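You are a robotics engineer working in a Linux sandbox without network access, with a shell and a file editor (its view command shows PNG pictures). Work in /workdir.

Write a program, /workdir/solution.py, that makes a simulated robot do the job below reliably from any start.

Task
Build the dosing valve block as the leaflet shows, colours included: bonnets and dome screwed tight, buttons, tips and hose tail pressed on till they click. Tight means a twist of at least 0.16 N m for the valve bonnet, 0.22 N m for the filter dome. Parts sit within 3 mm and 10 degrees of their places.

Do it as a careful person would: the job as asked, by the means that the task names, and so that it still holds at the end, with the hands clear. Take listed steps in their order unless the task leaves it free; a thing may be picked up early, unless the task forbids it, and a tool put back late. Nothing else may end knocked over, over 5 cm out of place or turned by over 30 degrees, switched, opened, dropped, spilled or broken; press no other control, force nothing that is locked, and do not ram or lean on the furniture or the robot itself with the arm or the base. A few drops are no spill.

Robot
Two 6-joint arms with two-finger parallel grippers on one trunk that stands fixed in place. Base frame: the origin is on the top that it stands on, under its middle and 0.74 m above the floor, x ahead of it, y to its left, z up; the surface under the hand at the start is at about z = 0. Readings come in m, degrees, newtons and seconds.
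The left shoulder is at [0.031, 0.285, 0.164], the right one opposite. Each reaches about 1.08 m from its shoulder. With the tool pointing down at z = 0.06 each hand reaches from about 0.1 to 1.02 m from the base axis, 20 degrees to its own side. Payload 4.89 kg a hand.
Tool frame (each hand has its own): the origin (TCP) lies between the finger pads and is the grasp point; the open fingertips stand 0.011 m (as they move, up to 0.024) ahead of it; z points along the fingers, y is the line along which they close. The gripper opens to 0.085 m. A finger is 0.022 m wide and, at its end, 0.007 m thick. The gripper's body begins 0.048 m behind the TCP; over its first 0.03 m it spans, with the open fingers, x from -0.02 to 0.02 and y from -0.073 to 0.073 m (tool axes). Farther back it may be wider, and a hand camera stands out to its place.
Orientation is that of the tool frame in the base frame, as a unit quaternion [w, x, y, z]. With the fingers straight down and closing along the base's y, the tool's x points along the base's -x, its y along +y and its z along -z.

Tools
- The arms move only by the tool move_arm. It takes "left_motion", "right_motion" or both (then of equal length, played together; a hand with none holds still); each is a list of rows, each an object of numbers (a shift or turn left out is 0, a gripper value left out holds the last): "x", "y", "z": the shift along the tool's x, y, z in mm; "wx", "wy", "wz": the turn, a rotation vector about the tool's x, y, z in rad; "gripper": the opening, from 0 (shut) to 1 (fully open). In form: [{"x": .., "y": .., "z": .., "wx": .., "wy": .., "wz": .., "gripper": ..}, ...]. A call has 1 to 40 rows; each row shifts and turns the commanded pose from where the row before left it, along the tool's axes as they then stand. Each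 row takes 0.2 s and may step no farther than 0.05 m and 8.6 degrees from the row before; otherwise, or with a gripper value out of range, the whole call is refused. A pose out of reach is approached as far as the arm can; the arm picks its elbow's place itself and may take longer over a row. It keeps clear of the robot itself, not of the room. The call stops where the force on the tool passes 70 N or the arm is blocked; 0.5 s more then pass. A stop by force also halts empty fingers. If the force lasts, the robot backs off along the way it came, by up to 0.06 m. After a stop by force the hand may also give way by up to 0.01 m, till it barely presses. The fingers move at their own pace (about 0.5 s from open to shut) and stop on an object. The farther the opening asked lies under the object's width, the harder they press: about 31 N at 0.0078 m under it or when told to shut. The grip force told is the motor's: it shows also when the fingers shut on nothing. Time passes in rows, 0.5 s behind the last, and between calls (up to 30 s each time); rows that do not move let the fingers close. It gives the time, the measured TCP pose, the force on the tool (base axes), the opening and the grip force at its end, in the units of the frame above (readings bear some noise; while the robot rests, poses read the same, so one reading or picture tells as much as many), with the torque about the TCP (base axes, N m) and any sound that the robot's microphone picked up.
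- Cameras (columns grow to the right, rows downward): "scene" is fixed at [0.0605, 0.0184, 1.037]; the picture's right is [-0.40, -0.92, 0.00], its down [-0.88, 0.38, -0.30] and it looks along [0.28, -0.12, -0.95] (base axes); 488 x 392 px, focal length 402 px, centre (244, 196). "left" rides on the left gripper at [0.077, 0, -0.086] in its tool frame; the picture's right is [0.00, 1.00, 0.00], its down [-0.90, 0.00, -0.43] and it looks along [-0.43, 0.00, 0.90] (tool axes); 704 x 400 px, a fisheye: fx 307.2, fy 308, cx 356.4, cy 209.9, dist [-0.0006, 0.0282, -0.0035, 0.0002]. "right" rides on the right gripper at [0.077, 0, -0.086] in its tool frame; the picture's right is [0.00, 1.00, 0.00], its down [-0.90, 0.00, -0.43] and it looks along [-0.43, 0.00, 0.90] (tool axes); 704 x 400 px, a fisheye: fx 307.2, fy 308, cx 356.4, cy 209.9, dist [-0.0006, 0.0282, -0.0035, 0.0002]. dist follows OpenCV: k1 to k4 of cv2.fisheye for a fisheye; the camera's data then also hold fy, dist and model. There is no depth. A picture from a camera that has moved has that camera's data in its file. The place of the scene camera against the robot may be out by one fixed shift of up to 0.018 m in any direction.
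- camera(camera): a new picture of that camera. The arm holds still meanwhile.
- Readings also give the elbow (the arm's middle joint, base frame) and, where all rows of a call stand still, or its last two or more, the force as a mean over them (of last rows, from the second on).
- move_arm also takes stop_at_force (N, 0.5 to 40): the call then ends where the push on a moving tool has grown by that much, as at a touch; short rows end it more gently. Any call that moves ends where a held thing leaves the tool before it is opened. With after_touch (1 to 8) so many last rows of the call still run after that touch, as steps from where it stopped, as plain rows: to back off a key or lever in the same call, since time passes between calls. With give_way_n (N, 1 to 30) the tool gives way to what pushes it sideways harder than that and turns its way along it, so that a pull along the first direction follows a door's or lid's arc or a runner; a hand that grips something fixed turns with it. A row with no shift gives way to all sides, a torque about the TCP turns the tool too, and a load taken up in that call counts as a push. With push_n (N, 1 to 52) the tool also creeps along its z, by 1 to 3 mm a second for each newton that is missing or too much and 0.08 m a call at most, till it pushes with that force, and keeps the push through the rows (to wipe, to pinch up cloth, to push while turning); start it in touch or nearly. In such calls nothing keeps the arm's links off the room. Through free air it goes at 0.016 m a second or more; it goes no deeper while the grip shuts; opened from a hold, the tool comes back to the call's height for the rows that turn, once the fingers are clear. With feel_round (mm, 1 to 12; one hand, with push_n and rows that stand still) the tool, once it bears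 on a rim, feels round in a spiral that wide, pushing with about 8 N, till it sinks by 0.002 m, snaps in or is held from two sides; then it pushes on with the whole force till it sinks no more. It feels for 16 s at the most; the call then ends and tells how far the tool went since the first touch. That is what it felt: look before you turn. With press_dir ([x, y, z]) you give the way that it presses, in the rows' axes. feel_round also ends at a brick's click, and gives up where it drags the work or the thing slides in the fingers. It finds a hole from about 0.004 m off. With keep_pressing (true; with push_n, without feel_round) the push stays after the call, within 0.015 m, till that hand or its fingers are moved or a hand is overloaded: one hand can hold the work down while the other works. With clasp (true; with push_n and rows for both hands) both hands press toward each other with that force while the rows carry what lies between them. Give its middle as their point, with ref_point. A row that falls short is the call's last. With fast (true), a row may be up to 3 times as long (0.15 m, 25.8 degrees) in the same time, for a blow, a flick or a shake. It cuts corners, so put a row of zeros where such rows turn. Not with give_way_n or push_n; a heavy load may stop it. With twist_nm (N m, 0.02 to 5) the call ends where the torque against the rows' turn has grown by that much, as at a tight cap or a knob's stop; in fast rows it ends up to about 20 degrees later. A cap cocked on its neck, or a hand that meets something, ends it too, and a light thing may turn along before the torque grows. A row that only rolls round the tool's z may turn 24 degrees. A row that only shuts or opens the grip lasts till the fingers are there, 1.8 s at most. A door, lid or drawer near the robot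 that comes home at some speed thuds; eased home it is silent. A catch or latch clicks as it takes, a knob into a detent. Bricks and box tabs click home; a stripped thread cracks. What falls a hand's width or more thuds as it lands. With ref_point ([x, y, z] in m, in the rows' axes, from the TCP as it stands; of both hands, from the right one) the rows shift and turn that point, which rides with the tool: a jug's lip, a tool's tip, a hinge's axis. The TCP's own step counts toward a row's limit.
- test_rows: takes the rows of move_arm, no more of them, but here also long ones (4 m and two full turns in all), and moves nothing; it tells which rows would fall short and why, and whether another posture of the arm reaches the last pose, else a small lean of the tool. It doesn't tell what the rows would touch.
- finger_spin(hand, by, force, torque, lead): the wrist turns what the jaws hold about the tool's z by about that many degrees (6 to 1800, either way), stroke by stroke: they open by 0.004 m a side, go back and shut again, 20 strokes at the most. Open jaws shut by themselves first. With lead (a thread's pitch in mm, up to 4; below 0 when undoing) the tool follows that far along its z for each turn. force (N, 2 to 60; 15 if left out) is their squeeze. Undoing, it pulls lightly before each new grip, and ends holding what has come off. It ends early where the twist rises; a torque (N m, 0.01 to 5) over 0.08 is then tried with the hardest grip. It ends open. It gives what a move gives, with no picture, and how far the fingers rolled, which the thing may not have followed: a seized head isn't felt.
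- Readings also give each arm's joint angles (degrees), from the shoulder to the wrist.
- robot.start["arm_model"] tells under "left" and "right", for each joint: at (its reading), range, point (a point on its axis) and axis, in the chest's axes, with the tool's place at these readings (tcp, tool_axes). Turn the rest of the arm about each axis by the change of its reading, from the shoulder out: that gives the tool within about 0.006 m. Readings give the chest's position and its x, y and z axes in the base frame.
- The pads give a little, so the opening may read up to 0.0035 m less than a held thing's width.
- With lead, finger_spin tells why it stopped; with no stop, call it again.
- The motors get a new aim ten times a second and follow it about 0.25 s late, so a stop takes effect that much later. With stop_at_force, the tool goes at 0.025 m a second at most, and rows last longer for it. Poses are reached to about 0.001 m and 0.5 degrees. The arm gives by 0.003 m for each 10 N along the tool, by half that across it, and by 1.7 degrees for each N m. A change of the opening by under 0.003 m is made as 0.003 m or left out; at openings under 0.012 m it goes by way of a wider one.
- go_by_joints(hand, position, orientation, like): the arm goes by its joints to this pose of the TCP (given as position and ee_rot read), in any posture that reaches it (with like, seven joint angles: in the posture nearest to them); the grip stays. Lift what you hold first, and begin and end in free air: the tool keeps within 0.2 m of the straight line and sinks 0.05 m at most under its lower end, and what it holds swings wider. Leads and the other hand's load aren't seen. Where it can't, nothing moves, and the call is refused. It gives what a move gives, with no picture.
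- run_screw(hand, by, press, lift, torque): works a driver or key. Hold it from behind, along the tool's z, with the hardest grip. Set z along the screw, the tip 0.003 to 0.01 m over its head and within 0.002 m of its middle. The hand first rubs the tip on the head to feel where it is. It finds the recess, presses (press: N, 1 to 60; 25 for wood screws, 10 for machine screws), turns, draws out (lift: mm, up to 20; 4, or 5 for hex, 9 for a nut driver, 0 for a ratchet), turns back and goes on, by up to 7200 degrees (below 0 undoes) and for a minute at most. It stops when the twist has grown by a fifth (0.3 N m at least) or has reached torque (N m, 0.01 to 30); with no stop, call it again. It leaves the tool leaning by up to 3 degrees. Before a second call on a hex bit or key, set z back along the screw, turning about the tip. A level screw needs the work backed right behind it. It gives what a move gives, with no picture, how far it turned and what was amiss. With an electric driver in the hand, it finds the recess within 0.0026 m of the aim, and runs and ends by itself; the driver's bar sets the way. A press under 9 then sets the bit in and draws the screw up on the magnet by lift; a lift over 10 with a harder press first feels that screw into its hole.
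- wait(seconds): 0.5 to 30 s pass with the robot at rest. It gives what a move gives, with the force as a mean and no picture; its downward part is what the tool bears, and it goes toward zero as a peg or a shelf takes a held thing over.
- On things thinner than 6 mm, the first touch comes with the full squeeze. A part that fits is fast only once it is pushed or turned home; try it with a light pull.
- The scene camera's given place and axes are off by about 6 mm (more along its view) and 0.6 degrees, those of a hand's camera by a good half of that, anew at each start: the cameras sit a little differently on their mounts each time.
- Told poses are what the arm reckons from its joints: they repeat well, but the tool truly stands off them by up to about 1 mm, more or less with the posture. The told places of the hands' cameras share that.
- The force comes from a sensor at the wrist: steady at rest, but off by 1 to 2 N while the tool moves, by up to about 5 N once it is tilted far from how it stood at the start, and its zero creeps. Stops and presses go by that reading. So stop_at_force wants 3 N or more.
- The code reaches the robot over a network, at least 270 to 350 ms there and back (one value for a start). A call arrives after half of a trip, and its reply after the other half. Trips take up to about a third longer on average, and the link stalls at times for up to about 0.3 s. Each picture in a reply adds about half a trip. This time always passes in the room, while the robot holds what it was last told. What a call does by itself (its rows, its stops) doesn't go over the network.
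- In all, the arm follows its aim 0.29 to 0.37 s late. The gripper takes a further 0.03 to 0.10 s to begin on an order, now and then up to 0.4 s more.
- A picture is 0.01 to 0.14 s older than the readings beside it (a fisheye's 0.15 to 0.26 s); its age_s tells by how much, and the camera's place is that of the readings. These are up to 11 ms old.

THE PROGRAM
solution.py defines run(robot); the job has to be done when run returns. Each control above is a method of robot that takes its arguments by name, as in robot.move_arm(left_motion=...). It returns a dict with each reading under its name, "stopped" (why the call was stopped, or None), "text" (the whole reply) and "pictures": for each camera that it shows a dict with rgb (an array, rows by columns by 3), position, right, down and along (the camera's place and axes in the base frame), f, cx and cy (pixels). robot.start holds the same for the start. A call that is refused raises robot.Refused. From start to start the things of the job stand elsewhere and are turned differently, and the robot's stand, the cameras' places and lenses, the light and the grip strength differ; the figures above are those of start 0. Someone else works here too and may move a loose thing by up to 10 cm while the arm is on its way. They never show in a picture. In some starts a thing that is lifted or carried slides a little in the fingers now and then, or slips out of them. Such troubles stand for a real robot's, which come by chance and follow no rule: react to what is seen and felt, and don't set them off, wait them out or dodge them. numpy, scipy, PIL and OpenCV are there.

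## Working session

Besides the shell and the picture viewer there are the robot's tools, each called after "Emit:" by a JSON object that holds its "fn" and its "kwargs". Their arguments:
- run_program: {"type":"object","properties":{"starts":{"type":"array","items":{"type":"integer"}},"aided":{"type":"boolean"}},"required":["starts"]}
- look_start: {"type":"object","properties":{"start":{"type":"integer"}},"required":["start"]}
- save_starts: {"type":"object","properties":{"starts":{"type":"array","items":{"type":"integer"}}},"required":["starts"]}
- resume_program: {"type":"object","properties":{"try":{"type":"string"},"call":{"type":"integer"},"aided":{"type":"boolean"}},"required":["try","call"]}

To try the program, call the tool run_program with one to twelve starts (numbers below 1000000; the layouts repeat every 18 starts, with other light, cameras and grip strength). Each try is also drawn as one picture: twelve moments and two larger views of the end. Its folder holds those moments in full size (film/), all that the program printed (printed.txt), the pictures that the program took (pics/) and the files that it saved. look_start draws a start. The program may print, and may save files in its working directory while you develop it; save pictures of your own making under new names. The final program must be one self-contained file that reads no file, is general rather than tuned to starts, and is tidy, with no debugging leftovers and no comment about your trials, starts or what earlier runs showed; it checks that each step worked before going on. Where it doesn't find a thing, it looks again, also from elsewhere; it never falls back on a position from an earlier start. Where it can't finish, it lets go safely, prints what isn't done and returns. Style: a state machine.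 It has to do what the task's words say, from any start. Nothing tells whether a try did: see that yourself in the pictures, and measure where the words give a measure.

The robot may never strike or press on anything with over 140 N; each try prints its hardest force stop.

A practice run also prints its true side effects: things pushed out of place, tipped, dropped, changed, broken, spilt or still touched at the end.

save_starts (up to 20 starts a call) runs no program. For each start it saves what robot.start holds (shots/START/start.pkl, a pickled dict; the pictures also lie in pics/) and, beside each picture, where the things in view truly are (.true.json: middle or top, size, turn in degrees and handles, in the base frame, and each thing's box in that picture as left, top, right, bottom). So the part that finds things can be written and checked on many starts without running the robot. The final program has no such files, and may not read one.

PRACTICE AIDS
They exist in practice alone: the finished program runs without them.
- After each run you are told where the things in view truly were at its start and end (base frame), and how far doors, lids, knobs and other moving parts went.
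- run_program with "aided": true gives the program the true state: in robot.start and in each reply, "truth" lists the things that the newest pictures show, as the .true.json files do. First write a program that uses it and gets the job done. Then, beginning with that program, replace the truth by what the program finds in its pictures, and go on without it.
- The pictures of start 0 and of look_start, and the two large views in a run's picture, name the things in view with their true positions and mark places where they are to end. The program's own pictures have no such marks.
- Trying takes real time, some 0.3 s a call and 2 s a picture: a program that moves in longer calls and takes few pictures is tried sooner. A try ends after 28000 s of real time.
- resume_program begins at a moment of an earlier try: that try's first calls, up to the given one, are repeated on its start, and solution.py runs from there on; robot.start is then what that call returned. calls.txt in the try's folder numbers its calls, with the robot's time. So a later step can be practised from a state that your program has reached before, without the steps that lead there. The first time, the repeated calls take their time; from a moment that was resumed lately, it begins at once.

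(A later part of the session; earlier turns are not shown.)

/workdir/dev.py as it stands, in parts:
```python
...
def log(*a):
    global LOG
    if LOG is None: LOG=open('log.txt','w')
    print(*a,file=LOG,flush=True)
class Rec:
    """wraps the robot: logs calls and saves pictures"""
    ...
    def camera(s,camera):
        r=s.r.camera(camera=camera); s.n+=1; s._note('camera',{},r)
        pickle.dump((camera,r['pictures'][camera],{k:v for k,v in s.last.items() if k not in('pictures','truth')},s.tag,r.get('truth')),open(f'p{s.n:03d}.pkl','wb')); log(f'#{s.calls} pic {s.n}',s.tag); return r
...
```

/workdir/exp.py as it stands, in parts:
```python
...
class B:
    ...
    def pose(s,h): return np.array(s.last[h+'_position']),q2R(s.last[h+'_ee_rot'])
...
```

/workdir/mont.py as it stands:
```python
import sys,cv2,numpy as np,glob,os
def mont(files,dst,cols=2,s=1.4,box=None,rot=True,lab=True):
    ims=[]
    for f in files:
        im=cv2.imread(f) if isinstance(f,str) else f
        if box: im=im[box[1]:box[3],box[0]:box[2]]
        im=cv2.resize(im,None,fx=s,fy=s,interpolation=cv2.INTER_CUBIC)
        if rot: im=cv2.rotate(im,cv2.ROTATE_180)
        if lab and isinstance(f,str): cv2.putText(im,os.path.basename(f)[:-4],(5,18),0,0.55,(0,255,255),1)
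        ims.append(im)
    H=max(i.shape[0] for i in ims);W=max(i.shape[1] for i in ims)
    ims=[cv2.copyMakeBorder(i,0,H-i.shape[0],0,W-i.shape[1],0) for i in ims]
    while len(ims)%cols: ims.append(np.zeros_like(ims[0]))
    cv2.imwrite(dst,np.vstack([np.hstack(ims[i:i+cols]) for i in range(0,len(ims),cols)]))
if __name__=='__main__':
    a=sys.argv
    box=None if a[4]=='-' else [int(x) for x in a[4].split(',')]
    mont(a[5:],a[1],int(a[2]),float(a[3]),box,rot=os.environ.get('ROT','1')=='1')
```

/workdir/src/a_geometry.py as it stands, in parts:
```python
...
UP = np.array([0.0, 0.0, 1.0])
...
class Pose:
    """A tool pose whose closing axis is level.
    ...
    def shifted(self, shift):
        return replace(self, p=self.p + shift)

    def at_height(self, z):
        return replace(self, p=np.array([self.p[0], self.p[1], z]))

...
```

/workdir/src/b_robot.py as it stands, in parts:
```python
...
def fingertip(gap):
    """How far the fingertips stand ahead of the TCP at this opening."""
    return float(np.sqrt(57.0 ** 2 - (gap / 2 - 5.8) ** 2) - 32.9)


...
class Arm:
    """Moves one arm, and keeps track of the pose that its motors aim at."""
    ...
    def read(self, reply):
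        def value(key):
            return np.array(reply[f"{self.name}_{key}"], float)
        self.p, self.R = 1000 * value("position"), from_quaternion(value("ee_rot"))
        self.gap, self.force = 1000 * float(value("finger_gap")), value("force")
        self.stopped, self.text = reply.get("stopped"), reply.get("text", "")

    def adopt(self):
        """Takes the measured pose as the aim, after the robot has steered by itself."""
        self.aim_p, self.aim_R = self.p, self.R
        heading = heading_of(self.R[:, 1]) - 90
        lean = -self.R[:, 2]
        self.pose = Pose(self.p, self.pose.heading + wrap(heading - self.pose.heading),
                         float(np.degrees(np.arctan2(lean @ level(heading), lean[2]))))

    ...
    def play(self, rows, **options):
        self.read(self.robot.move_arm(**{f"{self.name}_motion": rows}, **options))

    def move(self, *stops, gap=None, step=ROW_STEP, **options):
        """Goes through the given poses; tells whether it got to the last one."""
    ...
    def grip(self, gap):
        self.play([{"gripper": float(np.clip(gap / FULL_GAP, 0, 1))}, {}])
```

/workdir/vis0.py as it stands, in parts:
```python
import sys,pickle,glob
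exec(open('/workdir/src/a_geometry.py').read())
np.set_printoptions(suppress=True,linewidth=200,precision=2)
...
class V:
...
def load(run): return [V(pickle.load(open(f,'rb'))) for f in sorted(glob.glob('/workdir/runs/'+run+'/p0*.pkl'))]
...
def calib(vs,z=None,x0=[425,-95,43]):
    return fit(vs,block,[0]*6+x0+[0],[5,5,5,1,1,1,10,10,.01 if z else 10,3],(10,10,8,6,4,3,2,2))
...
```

```bash
cd /workdir; cat > e5.py <<'EOF'
import sys; sys.path.insert(0,'/workdir')
from dev import *
import vis0
exec(open('/workdir/src/a_geometry.py').read()+open('/workdir/src/b_robot.py').read())
A=lambda *x:np.array(x,float)
def run(robot):
    R=Rec(robot); a=Arm(R,'right'); l=Arm(R,'left')
    l.move(Pose(A(150,640,300),20))
    def pic(tag): R.tag=tag; R.camera('right')
    B=A(425,-45,43)
    for d,h,t in [((-10,0,77),0,0),((-65,0,67),0,25),((-95,0,67),0,50),((45,0,87),0,-20),((-35,35,67),-90,45),((-35,-35,67),80,45)]:
        a.move(Pose(B+d,h,t)); pic('cal')
    vs=[vis0.V(pickle.load(open(f,'rb'))) for f in sorted(glob.glob('p0*.pkl'))]
    x=vis0.calib(vs,x0=list(B)); log(x); off=x[6:9]-B; off[2]=0
    def pick(name,xy,ztip,w,gap=None,h=0):
        P=Pose(A(*xy,ztip+fingertip(w))+off,h)
        a.move(a.pose.at_height(170),P.at_height(170),P.shifted(UP*50),gap=min(85,w+16)); pic(name+' hover')
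        a.move(P,step=20); pic(name+' down'); a.grip(0 if gap is None else gap); pic(name+' gripped'); a.move(P.shifted(UP*50),step=20); pic(name+' lifted')
        return P
    def put(name,P,z0,dxy,zrim,zend,w,h=0):
        "z0 bottom of the part at the pick; zrim where its bottom first could touch"
        k=P.p[2]-z0; T=Pose(A(B[0]+dxy[0],B[1]+dxy[1],zrim+k)+off,h); H=max(170,zrim+k+15,135+k if name[:3] in('spr','dom','bon','but') else 0)
        a.move(a.pose.at_height(H),T.at_height(H),T.shifted(UP*12)); pic(name+' over')
        a.move(T.shifted(UP*3)); pic(name+' near')
        a.move(T.at_height(zend+k-4),stop_at_force=5,step=4)
        log('==',name,'bottom at %.1f'%(a.p[2]-k),'expected',zend); pic(name+' in'); return k
    def away(w,name):
        a.grip(min(85,w+14)); a.move(a.pose.shifted(UP*50),step=25); pic(name+' done')
    def press(n,k,name,**kw):
        a.play([{}]*8,push_n=n,**kw); a.adopt(); log('==',name,'pressed',n,'bottom at %.1f'%(a.p[2]-k))
    def simple(name,xy,z0,ztip,w,dxy,zrim,zend,gap=None,push=0):
        P=pick(name,xy,ztip,w,gap); k=put(name,P,z0,dxy,zrim,zend,w)
        if a.p[2]-k>zrim-1.5 and zend<zrim-3: press(10,k,name,feel_round=3)
        if push: press(push,k,name); pic(name+' pressed')
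        away(w,name)
    simple('gasket',(255,-115),16,16,43,(0,90),61,43,gap=41)
    simple('seat',(305,165),9,17,22,(0,0),59,53)
    simple('seat',(216,-60),9,17,22,(0,-90),59,53,push=15)
    simple('filter',(323,-298),9,39,20,(0,90),61,45)
    simple('stemb',(413,220),9,60,8,(0,0),67,48)
    simple('stemr',(465,-255),9,60,8,(0,-90),67,48)
    simple('spring',(494,199),9,17,15,(0,0),120,73)
    simple('spring',(465,-325),9,17,15,(0,-90),120,73)
    for name,xy,w,dxy,zrim,tq in [('dome',(435,305),42,(0,90),90,.3),('bonnet',(365,255),39,(0,0),120,.22),('bonnet',(365,-345),39,(0,-90),120,.22)]:
        P=pick(name,xy,40,w); k=put(name,P,9,dxy,zrim,43,w)
        press(10,k,name)
        for i in range(2):
            a.read(R.finger_spin(hand='right',by=720,force=25,torque=tq,lead=1.5)); a.adopt(); log('==',name,'spun bottom at %.1f'%(a.p[2]-k)); pic(name+' spun')
        away(w,name)
    simple('buttonb',(275,255),9,13,26,(0,0),120,112,push=30)
    simple('buttonr',(275,-345),9,13,26,(0,-90),120,112,push=30)
    simple('nozzlew',(350,186),9,31,22,(-52,0),43,28,push=15)
    simple('nozzleb',(385,-255),9,31,22,(-52,-90),43,28)
    simple('tail',(255,15),10,42,12,(-52,90),43,28,push=30)
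    simple('tipy',(255,95),11,23,14,(-52,0),63,53,push=30)
EOF
cp e5.py solution.py
```

```text
(no output)
```

Emit:
{"fn": "run_program", "kwargs": {"starts": [1], "aided": true}}

```text
start 1: the program ran to its end; ended at 632 s after 329 calls; force stops 0; side effects: none; picture: runs/005_start1/film.png
truly, at the start (base frame, m): valve seat middle [0.305, 0.165, 0.016], turned -90.0 degrees; blue valve stem middle [0.413, 0.22, 0.045], turned -86.0 degrees; valve spring middle [0.494, 0.199, 0.019], turned 16.0 degrees; white nozzle middle [0.35, 0.186, 0.027], turned -46.0 degrees; valve seat middle [0.216, -0.06, 0.016], turned -148.0 degrees; red valve stem middle [0.465, -0.255, 0.045], turned -90.0 degrees; valve spring middle [0.465, -0.325, 0.019], turned -90.0 degrees; black nozzle middle [0.385, -0.255, 0.027], turned -90.0 degrees; inlet filter middle [0.323, -0.298, 0.03], turned 126.0 degrees; bowl gasket middle [0.255, -0.115, 0.019], turned -90.0 degrees; valve bonnet middle [0.365, 0.255, 0.035], turned -90.0 degrees; blue valve button middle [0.275, 0.255, 0.017], turned -90.0 degrees; yellow metering tip middle [0.255, 0.095, 0.026], turned -90.0 degrees; valve bonnet middle [0.365, -0.345, 0.035], turned -90.0 degrees; red valve button middle [0.275, -0.345, 0.017], turned -90.0 degrees; purple metering tip middle [0.218, -0.16, 0.016], turned 176.0 degrees
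truly, at the end (base frame, m): valve seat middle [0.305, 0.165, 0.016], turned -90.0 degrees; blue valve stem middle [0.412, 0.214, 0.045], turned -84.0 degrees; valve spring middle [0.426, -0.047, 0.063], turned 0.0 degrees; white nozzle middle [0.35, 0.186, 0.027], turned -46.0 degrees; red valve stem middle [0.424, -0.135, 0.079], turned -90.0 degrees; black nozzle middle [0.373, -0.135, 0.044], turned -107.0 degrees; inlet filter middle [0.425, 0.045, 0.074], turned 94.0 degrees; bowl gasket middle [0.255, -0.114, 0.019], turned -90.0 degrees; valve bonnet middle [0.365, 0.255, 0.035], turned -90.0 degrees; blue valve button middle [0.275, 0.255, 0.017], turned -90.0 degrees; yellow metering tip middle [0.255, 0.095, 0.026], turned -90.0 degrees; valve bonnet middle [0.424, -0.135, 0.071], turned -78.0 degrees; red valve button middle [0.275, -0.345, 0.017], turned -90.0 degrees; purple metering tip middle [0.218, -0.159, 0.016], turned 87.0 degrees; filter dome middle [0.435, 0.305, 0.037], turned -90.0 degrees; hose tail middle [0.373, 0.045, 0.054], turned -90.0 degrees
n 893 med 0.26 inl 0.95
```

```bash
cd /workdir/runs/005_start1; grep -v ' pic ' log.txt | cut -c1-330 | grep -E '==|stop_at|push_n|finger|/[1-9][0-9]' | awk '{print}' | grep -v 'move_a r .*\/[0-9]*   *$' | head -90
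```

```text
#26 52s move_a r [425.2  45.1  64.9] F [0.9 0.2 0.9] Tz 0.00 g 41.3/0 {'stop_at_force': 5} stopped in row 8 (right hand): the force on the tool changed by as much as was asked; the commanded pose now lies on the row's line, as far along as the tool got right joints allow a turn about the tool's z of: [130.0, -210.0] | stopped in
== gasket bottom at 43.0 expected 43
#35 63s move_a r [365.8 104.1 169.8] F [ 0.   0.3 -0.5] Tz 0.02 g 0.0/26   right joints allow a turn about the tool's z of: [120.0, -220.0]
#37 65s move_a r [365.8 104.1 169.8] F [ 0.   0.2 -0.7] Tz 0.02 g 0.0/27   right hand out of reach, approached as far as the arm can: row 1 (row 1: the arm would meet the other arm; short by 0.019 m and 0.0 degrees) | right joints allow a turn about the tool's z of: [120.0, -220.0]
#39 70s move_a r [425.6 -45.1 102.1] F [0.6 0.  0. ] Tz 0.01 g 0.0/26   right joints allow a turn about the tool's z of: [140.0, -200.0]
#41 72s move_a r [425.5 -45.   93.5] F [ 0.8  0.4 -0.2] Tz 0.01 g 0.0/26   right joints allow a turn about the tool's z of: [140.0, -200.0]
#43 74s move_a r [425.4 -44.7  82.5] F [0.3 0.5 0. ] Tz 0.02 g 0.0/26 {'stop_at_force': 5} stopped in row 6 (right hand): the force on the tool changed by as much as was asked; the commanded pose now lies on the row's line, as far along as the tool got right joints allow a turn about the tool's z of: [140.0, -200.0] | stopped in
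== seat bottom at 50.6 expected 53
#52 88s move_a r [217.  -59.6  41.7] F [ 0.5 -1.   1.6] Tz -0.01 g 19.2/35   right joints allow a turn about the tool's z of: [120.0, -220.0]
#54 91s move_a r [216.  -60.   90.9] F [ 0.6  0.  -0.9] Tz -0.01 g 19.2/35   right joints allow a turn about the tool's z of: [120.0, -220.0]
#56 95s move_a r [ 424.8 -135.2  103.1] F [ 0.4 -0.1 -0.5] Tz 0.01 g 19.2/35   right joints allow a turn about the tool's z of: [150.0, -190.0]
#58 97s move_a r [ 425.9 -135.5   94.3] F [ 0.4  0.4 -0.1] Tz 0.00 g 19.2/35   right joints allow a turn about the tool's z of: [150.0, -190.0]
#60 100s move_a r [ 425.2 -134.8   85.7] F [0.5 0.1 0.2] Tz 0.01 g 19.2/35 {'stop_at_force': 5} stopped in row 5 (right hand): the force on the tool changed by as much as was asked; the commanded pose now lies on the row's line, as far along as the tool got right joints allow a turn about the tool's z of: [150.0, -190.0] | stopp
== seat bottom at 53.8 expected 53
#62 103s move_a r [ 425.3 -134.5   85.4] F [-3.8 -1.5 15.6] Tz 0.00 g 19.2/35 {'push_n': 15}  right joints allow a turn about the tool's z of: [150.0, -190.0]
== seat pressed 15 bottom at 53.5
#71 117s move_a r [ 323.3 -298.1   62.7] F [0.9 0.1 0.1] Tz -0.01 g 20.5/35   right joints allow a turn about the tool's z of: [170.0, -170.0]
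#73 120s move_a r [ 322.8 -297.8  113.1] F [ 0.3  0.1 -0.5] Tz 0.01 g 20.5/34   right joints allow a turn about the tool's z of: [170.0, -170.0]
#75 125s move_a r [426.4  45.1 126.6] F [ 0.7  0.6 -0.4] Tz 0.00 g 20.5/35   right joints allow a turn about the tool's z of: [130.0, -210.0]
#77 127s move_a r [426.3  45.1 117.4] F [ 0.3  0.1 -0.4] Tz 0.01 g 20.5/35   right joints allow a turn about the tool's z of: [130.0, -210.0]
#79 130s move_a r [426.   44.9 105.9] F [-0.2  0.1  0.1] Tz 0.00 g 20.5/34 {'stop_at_force': 5} stopped in row 5 (right hand): the force on the tool changed by as much as was asked; the commanded pose now lies on the row's line, as far along as the tool got right joints allow a turn about the tool's z of: [130.0, -210.0] | stopp
== filter bottom at 52.0 expected 45
#86 140s move_a r [414.  221.3  90.2] F [ 0.5 -0.3 12.6] Tz 0.00 g 30.1/23   right joints allow a turn about the tool's z of: [120.0, -220.0]
#88 142s move_a r [414.  221.3  90.2] F [ 0.6 -0.2 12.5] Tz -0.01 g 30.1/23   right joints allow a turn about the tool's z of: [120.0, -220.0]
#90 145s move_a r [412.9 218.9 118.7] F [ 0.1  0.2 -0.6] Tz -0.02 g 0.0/25  stopped in row 4 (right hand): the held thing left the tool; the commanded pose is now the measured one right hand out of reach, approached as far as the arm can: row 4 (row 4: the arm would meet the other arm; short by 0.004 m and 0.0 degrees) | right j
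#92 146s move_a r [412.8 218.9 119.8] F [ 0.   0.2 -0.8] Tz -0.01 g 0.0/25   right hand out of reach, approached as far as the arm can: row 1 (row 1: the arm would meet the other arm; short by 0.025 m and 0.0 degrees) | right joints allow a turn about the tool's z of: [120.0, -220.0]
#94 150s move_a r [425.5 -44.8 145.3] F [ 0.4  0.7 -0.8] Tz 0.00 g 0.0/25   right joints allow a turn about the tool's z of: [140.0, -200.0]
#96 153s move_a r [425.4 -45.2 119.8] F [ 0.4  0.  -0.2] Tz 0.01 g 0.0/26 {'stop_at_force': 5}  right joints allow a turn about the tool's z of: [140.0, -200.0]
== stemb bottom at 44.7 expected 48
#105 166s move_a r [ 465.9 -255.3   84.3] F [ 0.8  0.2 -0.1] Tz 0.00 g 8.0/35   right joints allow a turn about the tool's z of: [170.0, -180.0]
#107 169s move_a r [ 465.1 -255.1  134. ] F [ 0.5  0.4 -1.1] Tz -0.02 g 8.0/35   right joints allow a turn about the tool's z of: [170.0, -180.0]
#109 173s move_a r [ 425.4 -135.   154.1] F [ 0.1  0.2 -0.2] Tz -0.01 g 8.0/35   right joints allow a turn about the tool's z of: [150.0, -190.0]
#111 175s move_a r [ 425.2 -135.2  145. ] F [ 0.5  0.9 -0.7] Tz 0.00 g 8.0/35   right joints allow a turn about the tool's z of: [150.0, -190.0]
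#113 178s move_a r [ 425.8 -135.   119.3] F [ 0.6  0.  -0.3] Tz 0.00 g 8.0/35 {'stop_at_force': 5}  right joints allow a turn about the tool's z of: [150.0, -190.0]
== stemr bottom at 44.2 expected 48
#122 193s move_a r [494.2 199.2  41. ] F [ 0.7  0.6 -0.3] Tz 0.01 g 14.4/35   right joints allow a turn about the tool's z of: [130.0, -220.0]
#124 195s move_a r [494.2 199.2  90.9] F [ 0.3  0.4 -0.8] Tz 0.00 g 14.4/35   right joints allow a turn about the tool's z of: [130.0, -220.0]
#126 200s move_a r [424.8 -45.5 164.2] F [0.2 0.2 0.2] Tz 0.00 g 14.4/35   right joints allow a turn about the tool's z of: [140.0, -200.0]
#128 202s move_a r [425.7 -45.  154.7] F [ 0.3 -0.1 -0.1] Tz 0.00 g 14.4/35   right joints allow a turn about the tool's z of: [140.0, -200.0]
#130 207s move_a r [425.3 -44.8 100.2] F [ 0.3  0.4 -0.4] Tz 0.01 g 14.4/35 {'stop_at_force': 5}  right joints allow a turn about the tool's z of: [140.0, -200.0]
== spring bottom at 68.1 expected 73
#139 221s move_a r [ 464.7 -324.5   40.6] F [ 0.1  0.5 -0.3] Tz 0.01 g 14.7/35   right joints allow a turn about the tool's z of: [180.0, -170.0]
#141 224s move_a r [ 465.1 -325.    90.9] F [ 0.5  0.  -0.5] Tz -0.03 g 14.7/35   right joints allow a turn about the tool's z of: [180.0, -170.0]
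#143 228s move_a r [ 425.8 -135.2  164.2] F [ 0.2  0.4 -0.5] Tz 0.00 g 14.7/35   right joints allow a turn about the tool's z of: [150.0, -190.0]
#145 230s move_a r [ 425.8 -135.1  154.7] F [-0.1  0.5  0.2] Tz -0.01 g 14.7/35   right joints allow a turn about the tool's z of: [150.0, -190.0]
#147 235s move_a r [ 425.5 -135.2  103.7] F [0.3 0.3 0.6] Tz 0.00 g 14.7/35 {'stop_at_force': 5} stopped in row 16 (right hand): the force on the tool changed by as much as was asked; the commanded pose now lies on the row's line, as far along as the tool got right joints allow a turn about the tool's z of: [150.0, -190.0] | sto
== spring bottom at 71.6 expected 73
#156 247s move_a r [433.6 190.1 168.2] F [ 0.8 -0.2 -0.4] Tz -0.02 g 0.0/28   right joints allow a turn about the tool's z of: [120.0, 0.0]
#158 249s move_a r [433.6 190.  168.2] F [ 0.7 -0.3 -0.5] Tz -0.02 g 0.0/28   right hand out of reach, approached as far as the arm can: row 1 (row 1: the arm would meet the other arm; short by 0.018 m and 0.0 degrees) | right joints allow a turn about the tool's z of: [120.0, 0.0]
#160 250s move_a r [433.6 190.  168.2] F [ 0.7 -0.2 -0.3] Tz -0.01 g 0.0/28   right hand out of reach, approached as far as the arm can: row 1 (row 1: the arm would meet the other arm; short by 0.012 m and 0.0 degrees) | right joints allow a turn about the tool's z of: [120.0, 0.0]
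#162 253s move_a r [424.3  44.8 146. ] F [ 0.3  0.  -0.7] Tz 0.01 g 0.0/28   right joints allow a turn about the tool's z of: [130.0, -210.0]
#164 257s move_a r [425.2  44.9 118. ] F [0.5 0.4 0.9] Tz -0.02 g 0.0/25 {'stop_at_force': 5} stopped in row 9 (right hand): the force on the tool changed by as much as was asked; the commanded pose now lies on the row's line, as far along as the tool got right joints allow a turn about the tool's z of: [130.0, -210.0] | stopped
== dome bottom at 65.0 expected 43
#166 260s move_a r [425.2  45.2 118. ] F [-2.1 -1.4  8.4] Tz 0.01 g 0.0/24 {'push_n': 10}  right joints allow a turn about the tool's z of: [130.0, -210.0]
== dome pressed 10 bottom at 65.0
#167 280s finger r [423.8  44.2 120.7] F [0.8 0.5 0.3] Tz -0.03 g 0.0/28 {'by': 720, 'force': 25, 'torque': 0.3, 'lead': 1.5} the grip shut on nothing fingers rolled: 110.0 | strokes: 2 | stopped: the grip shut on nothing
== dome spun bottom at 67.7
#169 283s finger r [423.8  44.2 120.7] F [0.8 0.2 0.3] Tz -0.02 g 0.0/28 {'by': 720, 'force': 25, 'torque': 0.3, 'lead': 1.5} the jaws are shut, and hold nothing fingers rolled: 0.0 | strokes: 0 | stopped: the jaws are shut, and hold nothing
== dome spun bottom at 67.7
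#178 295s move_a r [394.9 147.5 169. ] F [ 0.4 -0.2 -0.7] Tz 0.00 g 0.0/28   right joints allow a turn about the tool's z of: [160.0, -180.0]
#180 296s move_a r [394.9 147.5 169. ] F [ 0.4 -0.1 -0.5] Tz 0.01 g 0.0/28   right hand out of reach, approached as far as the arm can: row 1 (row 1: the arm would meet the other arm; short by 0.018 m and 5.0 degrees) | right joints allow a turn about the tool's z of: [160.0, -180.0]
#182 298s move_a r [394.9 147.5 169. ] F [ 0.4 -0.1 -0.4] Tz 0.00 g 0.0/28   right hand out of reach, approached as far as the arm can: row 1 (row 1: the arm would meet the other arm; short by 0.012 m and 0.0 degrees) | right joints allow a turn about the tool's z of: [160.0, -180.0]
#184 301s move_a r [425.9 -45.1 176.5] F [ 0.6  0.3 -0.3] Tz -0.02 g 0.0/28   right joints allow a turn about the tool's z of: [140.0, -200.0]
#186 307s move_a r [425.7 -44.8  96.3] F [0.7 0.4 0.4] Tz -0.01 g 0.0/25 {'stop_at_force': 5} stopped in row 22 (right hand): the force on the tool changed by as much as was asked; the commanded pose now lies on the row's line, as far along as the tool got right joints allow a turn about the tool's z of: [140.0, -200.0] | stoppe
== bonnet bottom at 42.9 expected 43
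#188 310s move_a r [425.8 -44.8  96.2] F [-1.6 -1.4 10.1] Tz -0.01 g 0.0/25 {'push_n': 10}  right joints allow a turn about the tool's z of: [140.0, -200.0]
== bonnet pressed 10 bottom at 42.8
#189 331s finger r [424.3 -45.6  96.5] F [0.6 0.3 0. ] Tz -0.01 g 0.0/28 {'by': 720, 'force': 25, 'torque': 0.22, 'lead': 1.5} the grip shut on nothing fingers rolled: 120.0 | strokes: 2 | stopped: the grip shut on nothing
== bonnet spun bottom at 43.1
#191 334s finger r [424.3 -45.6  96.5] F [ 0.7  0.1 -0.2] Tz -0.01 g 0.0/27 {'by': 720, 'force': 25, 'torque': 0.22, 'lead': 1.5} the jaws are shut, and hold nothing fingers rolled: 0.0 | strokes: 0 | stopped: the jaws are shut, and hold nothing
== bonnet spun bottom at 43.1
#200 350s move_a r [ 365.5 -345.3   62.4] F [0.6 0.2 0. ] Tz 0.01 g 38.7/35   right joints allow a turn about the tool's z of: [180.0, -160.0]
#202 352s move_a r [ 365.  -344.5  112.2] F [ 0.6  0.3 -0.7] Tz -0.03 g 38.7/34   right joints allow a turn about the tool's z of: [180.0, -160.0]
#204 357s move_a r [ 426.6 -135.6  185.2] F [ 1.  -0.1 -0.6] Tz 0.00 g 38.7/35   right joints allow a turn about the tool's z of: [150.0, -190.0]
#206 359s move_a r [ 425.8 -134.4  176.4] F [ 0.5  0.2 -0.6] Tz -0.01 g 38.7/34   right joints allow a turn about the tool's z of: [150.0, -190.0]
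#208 365s move_a r [ 425.4 -135.1  102.8] F [0.5 0.4 0.1] Tz 0.01 g 38.7/35 {'stop_at_force': 5} stopped in row 21 (right hand): the force on the tool changed by as much as was asked; the commanded pose now lies on the row's line, as far along as the tool got right joints allow a turn about the tool's z of: [150.0, -190.0] | sto
== bonnet bottom at 49.4 expected 43
#210 368s move_a r [ 425.4 -135.   102.7] F [ 0.4 -1.4  9.5] Tz 0.00 g 38.7/34 {'push_n': 10}  right joints allow a turn about the tool's z of: [150.0, -190.0]
== bonnet pressed 10 bottom at 49.3
#211 421s finger r [ 424.4 -135.1  100.2] F [ 0.7  0.2 -0.3] Tz -0.01 g 57.9/0 {'by': 720, 'force': 25, 'torque': 0.22, 'lead': 1.5}  fingers rolled: 720.0 | strokes: 6
== bonnet spun bottom at 46.8
#213 461s finger r [ 424.5 -135.3   98.9] F [ 0.9 -0.2 -0.6] Tz -0.01 g 57.9/0 {'by': 720, 'force': 25, 'torque': 0.22, 'lead': 1.5} the twist at the wrist rose to the torque asked for fingers rolled: 336.0 | strokes: 5 | stopped: the twist at the wrist rose to the torque asked for
== bonnet spun bottom at 45.5
#222 472s move_a r [339.3  86.3 169.3] F [ 0.8  0.  -0.6] Tz 0.00 g 0.0/28   right joints allow a turn about the tool's z of: [120.0, -220.0]
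#224 474s move_a r [339.3  86.3 169.3] F [ 0.8 -0.2 -0.9] Tz 0.00 g 0.0/28   right hand out of reach, approached as far as the arm can: row 1 (row 1: the arm would meet the other arm; short by 0.02 m and 0.0 degrees) | right joints allow a turn about the tool's z of: [120.0, -220.0]
#226 478s move_a r [426.3 -45.3 160. ] F [ 0.5  0.8 -0.6] Tz 0.00 g 0.0/27   right joints allow a turn about the tool's z of: [140.0, -200.0]
#228 481s move_a r [426.3 -45.2 150.6] F [ 0.9  0.4 -0.9] Tz 0.01 g 0.0/27   right joints allow a turn about the tool's z of: [140.0, -200.0]
#230 484s move_a r [425.2 -44.8 135.9] F [ 0.8  0.5 -0.2] Tz 0.00 g 0.0/27 {'stop_at_force': 5}  right joints allow a turn about the tool's z of: [140.0, -200.0]
== buttonb bottom at 108.3 expected 112
#232 487s move_a r [425.  -44.7  96.2] F [-3.5 -2.5 20. ] Tz 0.01 g 0.0/25 {'push_n': 30}  right joints allow a turn about the tool's z of: [140.0, -200.0]grep: warning: stray \ before /
```

View /workdir/runs/005_start1/film.png

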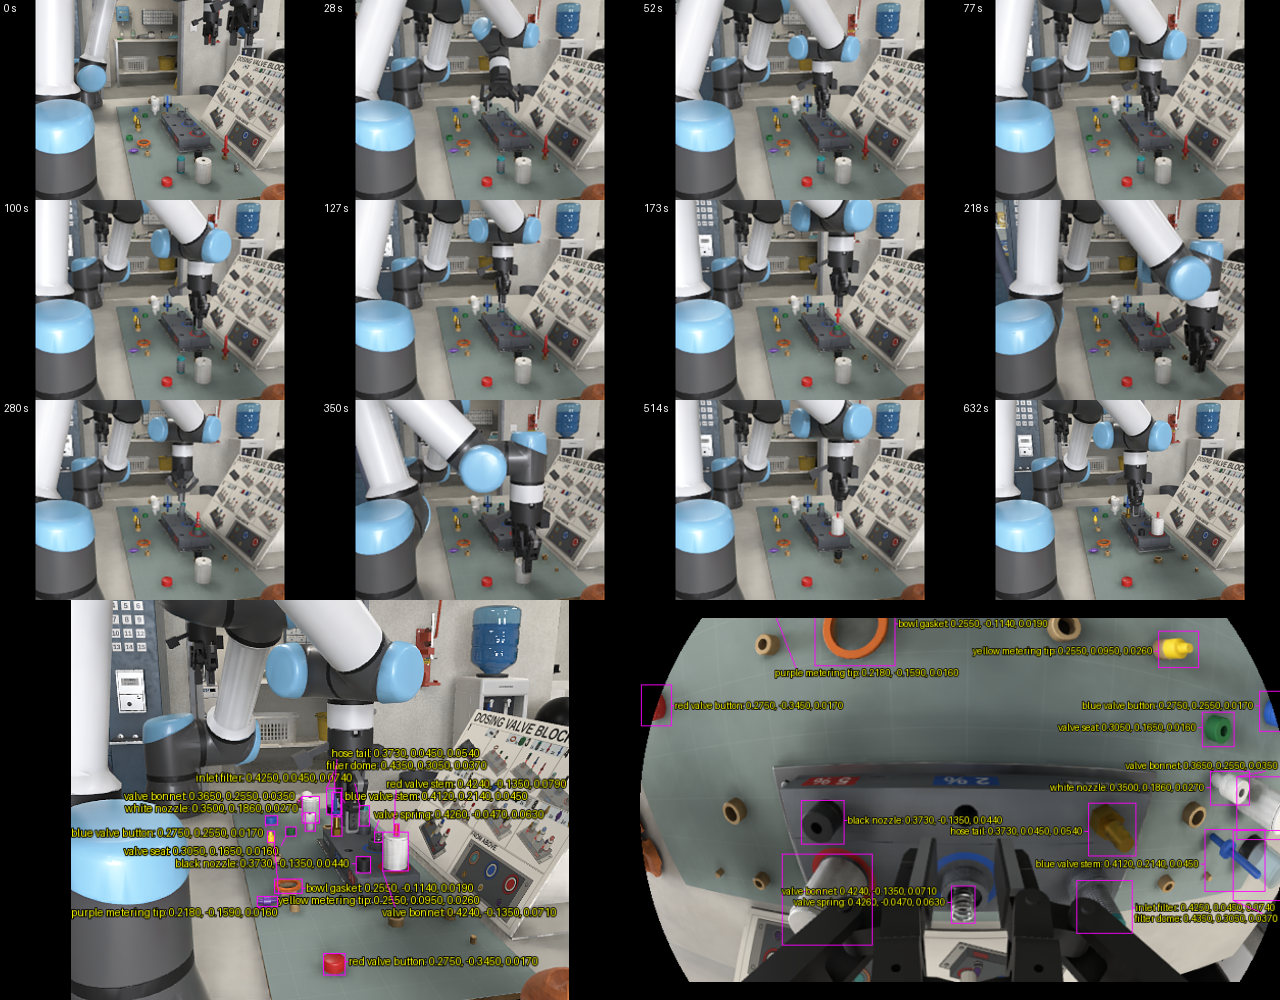

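```bash
cd /workdir/runs/005_start1; sed -i 's/right joints allow a turn[^]]*]//; s/stopped in row [0-9]* (right hand): the force on the tool changed by as much as was asked; the commanded pose now lies on the row.s line, as far along as the tool got/TOUCH/g' log.txt; sed -n '/gasket hover/,/gasket lifted/p' log.txt | cut -c1-150; sed -n '/nozzleb near/,/tipy hover/p' log.txt | cut -c1-260; grep ' pic ' log.txt | awk '{printf "%s:%s-%s ",$3,$4,$5}' | cut -c1-2500; ls -l --time-style=full-iso p0{01,02,03,04,05,06,07,08,09,10,11,12}.pkl | cut -c45-62
```

```text
#15 pic 7 gasket hover
#16 37s move_a r [ 254.9 -115.5   37.5] F [ 0.7 -0.1  0. ] Tz 0.01 g 59.2/0   
#17 pic 8 gasket down
#18 39s move_a r [ 254.8 -115.6   37.5] F [0.7 0.4 0.4] Tz 0.03 g 41.6/1   
#19 pic 9 gasket gripped
#20 42s move_a r [ 254.9 -115.    87.8] F [ 0.   0.3 -0.5] Tz -0.01 g 41.3/0   
#21 pic 10 gasket lifted
#286 pic 134 nozzleb near
#287 571s move_a r [ 373.1 -134.7   71.2] F [ 0.6 -0.1  0.2] Tz 0.00 g 21.1/35 {'stop_at_force': 5} TOUCH  | TOUCH
== nozzleb bottom at 25.3 expected 28
#288 pic 135 nozzleb in
#289 573s move_a r [ 373.1 -134.7   71.2] F [ 0.9 -0.1 -0.1] Tz 0.00 g 35.8/0   
#290 575s move_a r [ 373.6 -134.8  120.9] F [ 0.9 -0.2 -0.9] Tz -0.02 g 35.8/0   
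#291 pic 136 nozzleb done
#292 580s move_a r [255.9  15.  116.2] F [ 1.5 -0.1 -0.4] Tz 0.00 g 28.2/0   
#293 pic 137 tail hover
#294 582s move_a r [255.3  15.1  66.2] F [ 1.3 -0.1  0. ] Tz 0.00 g 28.2/0   
#295 pic 138 tail down
#296 585s move_a r [255.3  15.   66.3] F [ 1.3  0.  -0.1] Tz 0.00 g 12.2/35   
#297 pic 139 tail gripped
#298 587s move_a r [255.1  14.9 116.2] F [ 1.1  0.2 -1.1] Tz -0.02 g 12.2/35   
#299 pic 140 tail lifted
#300 592s move_a r [373.4  44.8 110.7] F [ 0.9  0.2 -0.8] Tz 0.00 g 12.2/35   
#301 pic 141 tail over
#302 594s move_a r [373.6  45.2 102.1] F [ 1.7  0.2 -0.7] Tz -0.01 g 12.2/34   
#303 pic 142 tail near
#304 597s move_a r [373.4  44.9  89.3] F [1.5 0.4 0.7] Tz 0.01 g 12.2/35 {'stop_at_force': 5} TOUCH  | TOUCH
== tail bottom at 33.2 expected 28
#305 pic 143 tail in
#306 600s move_a r [374.2  45.2  79.1] F [-3.4 -3.2 24.1] Tz 0.00 g 12.2/35 {'push_n': 30}   | heard: snap
== tail pressed 30 bottom at 23.0
#307 pic 144 tail pressed
#308 603s move_a r [374.   45.2  79.1] F [ 1.3  0.  -0.3] Tz 0.01 g 26.2/0   
#309 605s move_a r [373.7  44.6 118.7] F [ 1.2  0.3 -0.8] Tz -0.02 g 26.2/0   
#310 pic 145 tail done
#311 608s move_a r [311.5  71.1 169.8] F [ 1.6  0.7 -0.7] Tz -0.01 g 30.4/0   right hand out of reach, approached as far as the arm can: row 6 (row 6: the arm would meet the other arm; short by 0.019 m and 0.0 degrees) | 
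#312 pic 146 tipy hover
1:cal- 2:cal- 3:cal- 4:cal- 5:cal- 6:cal- 7:gasket-hover 8:gasket-down 9:gasket-gripped 10:gasket-lifted 11:gasket-over 12:gasket-near 13:gasket-in 14:gasket-done 15:seat-hover 16:seat-down 17:seat-gripped 18:seat-lifted 19:seat-over 20:seat-near 21:seat-in 22:seat-done 23:seat-hover 24:seat-down 25:seat-gripped 26:seat-lifted 27:seat-over 28:seat-near 29:seat-in 30:seat-pressed 31:seat-done 32:filter-hover 33:filter-down 34:filter-gripped 35:filter-lifted 36:filter-over 37:filter-near 38:filter-in 39:filter-done 40:stemb-hover 41:stemb-down 42:stemb-gripped 43:stemb-lifted 44:stemb-over 45:stemb-near 46:stemb-in 47:stemb-done 48:stemr-hover 49:stemr-down 50:stemr-gripped 51:stemr-lifted 52:stemr-over 53:stemr-near 54:stemr-in 55:stemr-done 56:spring-hover 57:spring-down 58:spring-gripped 59:spring-lifted 60:spring-over 61:spring-near 62:spring-in 63:spring-done 64:spring-hover 65:spring-down 66:spring-gripped 67:spring-lifted 68:spring-over 69:spring-near 70:spring-in 71:spring-done 72:dome-hover 73:dome-down 74:dome-gripped 75:dome-lifted 76:dome-over 77:dome-near 78:dome-in 79:dome-spun 80:dome-spun 81:dome-done 82:bonnet-hover 83:bonnet-down 84:bonnet-gripped 85:bonnet-lifted 86:bonnet-over 87:bonnet-near 88:bonnet-in 89:bonnet-spun 90:bonnet-spun 91:bonnet-done 92:bonnet-hover 93:bonnet-down 94:bonnet-gripped 95:bonnet-lifted 96:bonnet-over 97:bonnet-near 98:bonnet-in 99:bonnet-spun 100:bonnet-spun 101:bonnet-done 102:buttonb-hover 103:buttonb-down 104:buttonb-gripped 105:buttonb-lifted 106:buttonb-over 107:buttonb-near 108:buttonb-in 109:buttonb-pressed 110:buttonb-done 111:buttonr-hover 112:buttonr-down 113:buttonr-gripped 114:buttonr-lifted 115:buttonr-over 116:buttonr-near 117:buttonr-in 118:buttonr-pressed 119:buttonr-done 120:nozzlew-hover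 121:nozzlew-down 122:nozzlew-gripped 123:nozzlew-lifted 124:nozzlew-over 125:nozzlew-near 126:nozzlew-in 127:nozzlew-pressed 128:nozzlew-done 129:nozzleb-hover 130:nozzleb-down 131:nozzleb-gripped 132:nozzleb-lifted 133:nozzleb-over 134:nozzleb-near 135:nozzleb-in 136:nozzleb-done 137:tail-hover 138:tail-down 139:tail-gripped 140:tail-lifted 141:tail-over 142:tail-near 143:tail-in 144:tail-pressed 145:tail-done 146:tipy-hover 147:tipy-down 148:tipy-gripped 149:tipy-lifted 150:tipy-over 151:tipy-near 152:tipy-in 153:tipy-pressed 154:tipy-done 
0:13:30.827478962 
0:13:34.885832745 
0:13:40.195598563 
0:13:45.326335059 
0:13:51.913002664 
0:14:00.381883391 
0:14:09.492029607 
0:14:13.756881198 
0:14:19.984565082 
0:14:27.509603704 
0:14:34.412603562 
0:14:38.262607916 
```

```bash
cd /workdir; cat > pm.py <<'EOF'
import sys,pickle,cv2
from mont import mont
def pm(run,ids,dst='v/a.png',cols=4,s=1.6,box=(256,130,456,330)):
    ims=[]
    for i in ids:
        rec=pickle.load(open(f'/workdir/runs/{run}/p{i:03d}.pkl','rb')); im=rec[1]['rgb'][...,::-1]
        if box: im=im[box[1]:box[3],box[0]:box[2]]
        im=cv2.rotate(cv2.resize(im,None,fx=s,fy=s,interpolation=cv2.INTER_CUBIC),cv2.ROTATE_180); cv2.putText(im,f'{i} {rec[3]}',(3,14),0,.45,(0,255,255),1); ims.append(im)
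    mont(ims,dst,cols,1,rot=False)
if __name__=='__main__':
    a=sys.argv; kw={}
    if len(a)>3: kw['cols']=int(a[3]); kw['s']=float(a[4])
    if len(a)>5: kw['box']=None if a[5]=='-' else tuple(map(int,a[5].split(',')))
    pm(a[1],[int(i) for i in a[2].split(',')],**kw)
EOF
python pm.py 005_start1 8,9,26,31,36,39,52,55,68,71,96,101,133,136,141,145 4 1.7 266,150,446,330
```

```text
(no output)
```

View /workdir/v/a.png

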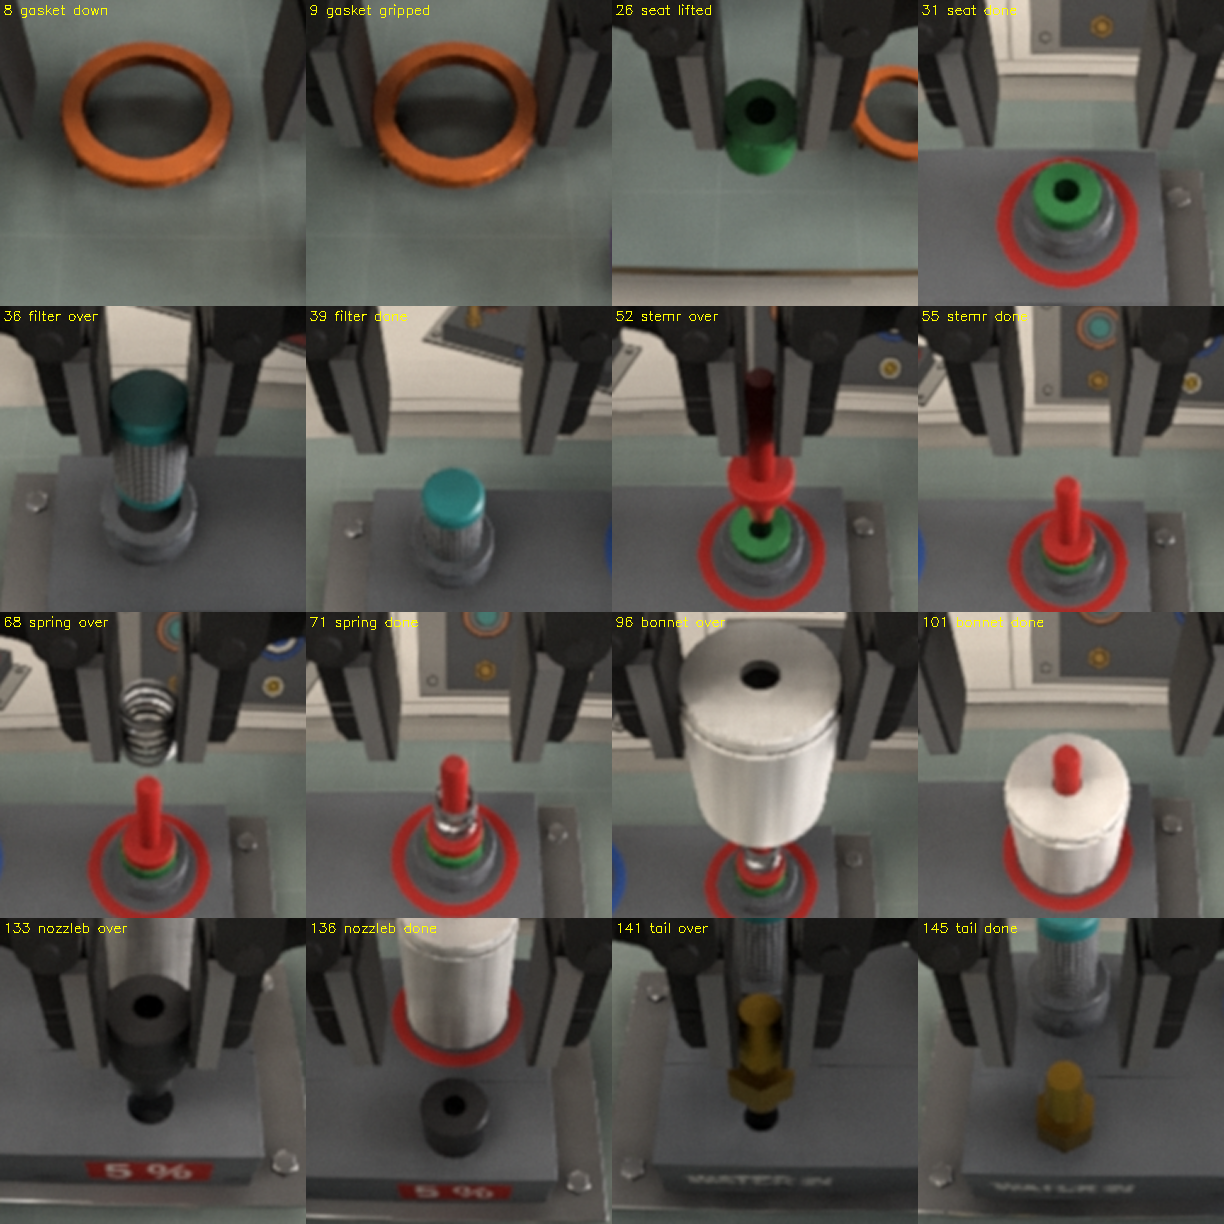

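```bash
cd /workdir; head -3 runs/005_start1/log.txt | cut -c1-300; python - <<'EOF'
import pickle,numpy as np
for i in (15,40,42,72,146):
    r=pickle.load(open(f'runs/005_start1/p{i:03d}.pkl','rb'))[2]
    print({k:r[k] for k in r if k.endswith(('position','angles','elbow')) and 'chest' not in k})
print(r['text'])
t=pickle.load(open(f'runs/005_start1/p145.pkl','rb'))[4]
print([x for x in t if 'tail' in x['name'] or 'dome' in x['name'] or 'nozzle' in x['name']] if isinstance(t,list) else t)
EOF
```

```text
#1 4s move_a l [149.7 640.2 300.2] F [ 0.  -0.1  0.1] Tz -0.01 g 85.1/0   left joints allow a turn about the tool's z of: [90.0, -250.0]
#2 7s move_a r [414.6 -45.  120.2] F [ 0.1 -0.2 -0.4] Tz 0.01 g 85.1/0   
#3 pic 1 cal
{'left_position': [0.1498, 0.6401, 0.3003], 'left_joint angles': [-102.0, -42.9, 0.0, 123.0, 80.1, 90.1, -81.9], 'left_elbow': [0.1268, 0.1381, 0.475], 'right_position': [0.3659, 0.1041, 0.17], 'right_joint angles': [47.1, 18.2, 0.0, 95.1, 113.2, 90.3, 47.1], 'right_elbow': [0.1449, -0.3181, 0.5679]}
{'left_position': [0.1497, 0.6403, 0.3003], 'left_joint angles': [-102.0, -42.9, 0.0, 123.0, 80.1, 90.1, -81.9], 'left_elbow': [0.127, 0.139, 0.4748], 'right_position': [0.4165, 0.1711, 0.17], 'right_joint angles': [47.7, 28.9, 0.0, 79.6, 108.6, 90.1, 47.8], 'right_elbow': [0.1931, -0.2631, 0.5362]}
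{'left_position': [0.1499, 0.64, 0.3004], 'left_joint angles': [-101.9, -42.9, 0.0, 123.0, 80.1, 90.1, -81.8], 'left_elbow': [0.127, 0.1382, 0.475], 'right_position': [0.414, 0.2213, 0.0902], 'right_joint angles': [50.5, 38.4, 0.0, 76.7, 115.3, 89.8, 50.5], 'right_elbow': [0.2229, -0.2121, 0.497]}
{'left_position': [0.1498, 0.6401, 0.3003], 'left_joint angles': [-101.9, -42.9, 0.0, 123.1, 80.1, 90.1, -81.8], 'left_elbow': [0.127, 0.1382, 0.475], 'right_position': [0.433, 0.1886, 0.1698], 'right_joint angles': [47.7, 32.1, 0.0, 74.6, 106.6, 90.2, 47.6], 'right_elbow': [0.2069, -0.2481, 0.524]}
{'left_position': [0.1499, 0.64, 0.3003], 'left_joint angles': [-101.9, -42.9, 0.0, 123.0, 80.1, 90.1, -81.8], 'left_elbow': [0.127, 0.1382, 0.475], 'right_position': [0.3115, 0.0711, 0.1698], 'right_joint angles': [48.8, 11.1, 0.0, 104.6, 115.6, 90.1, 48.8], 'right_elbow': [0.1081, -0.354, 0.5808]}
time_s: 607.8
left_position: [0.1499, 0.64, 0.3003]
left_ee_rot: [-0.001, -0.175, 0.985, 0.0]
left_force: [0.0, 0.1, -0.1]
left_wrist_torque: [-0.02, -0.01, 0.0]
left_finger_gap: 0.0851
left_gripper_force: 0.0
left_joint angles: [-101.9, -42.9, 0.0, 123.0, 80.1, 90.1, -81.8]
left_elbow: [0.127, 0.1382, 0.475]
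right_position: [0.3115, 0.0711, 0.1698]
right_ee_rot: [0.001, -0.001, 1.0, 0.0]
right_force: [1.6, 0.7, -0.7]
right_wrist_torque: [-0.09, 0.23, -0.01]
right_finger_gap: 0.0304
right_gripper_force: 0.1
right_joint angles: [48.8, 11.1, 0.0, 104.6, 115.6, 90.1, 48.8]
right_elbow: [0.1081, -0.354, 0.5808]
right hand out of reach, approached as far as the arm can: row 6 (row 6: the arm would meet the other arm; short by 0.019 m and 0.0 degrees)
right joints allow a turn about the tool's z of: [120.0, -220.0]
chest position: [-0.0002, -0.0001, 0.1641]
chest axes: [[1.0, 0.0, 0.0], [0.0, 1.0, 0.0], [0.0, 0.0, 1.0]]
[{'name': 'white nozzle', 'centre': [0.35, 0.186, 0.027], 'size': [0.022, 0.022, 0.035], 'yaw': -46.0, 'tilt': 0, 'foot_top_z': [0.009, 0.044]}, {'name': 'black nozzle', 'centre': [0.373, -0.135, 0.044], 'size': [0.022, 0.022, 0.035], 'yaw': -107.0, 'tilt': 0, 'foot_top_z': [0.026, 0.061]}]
```

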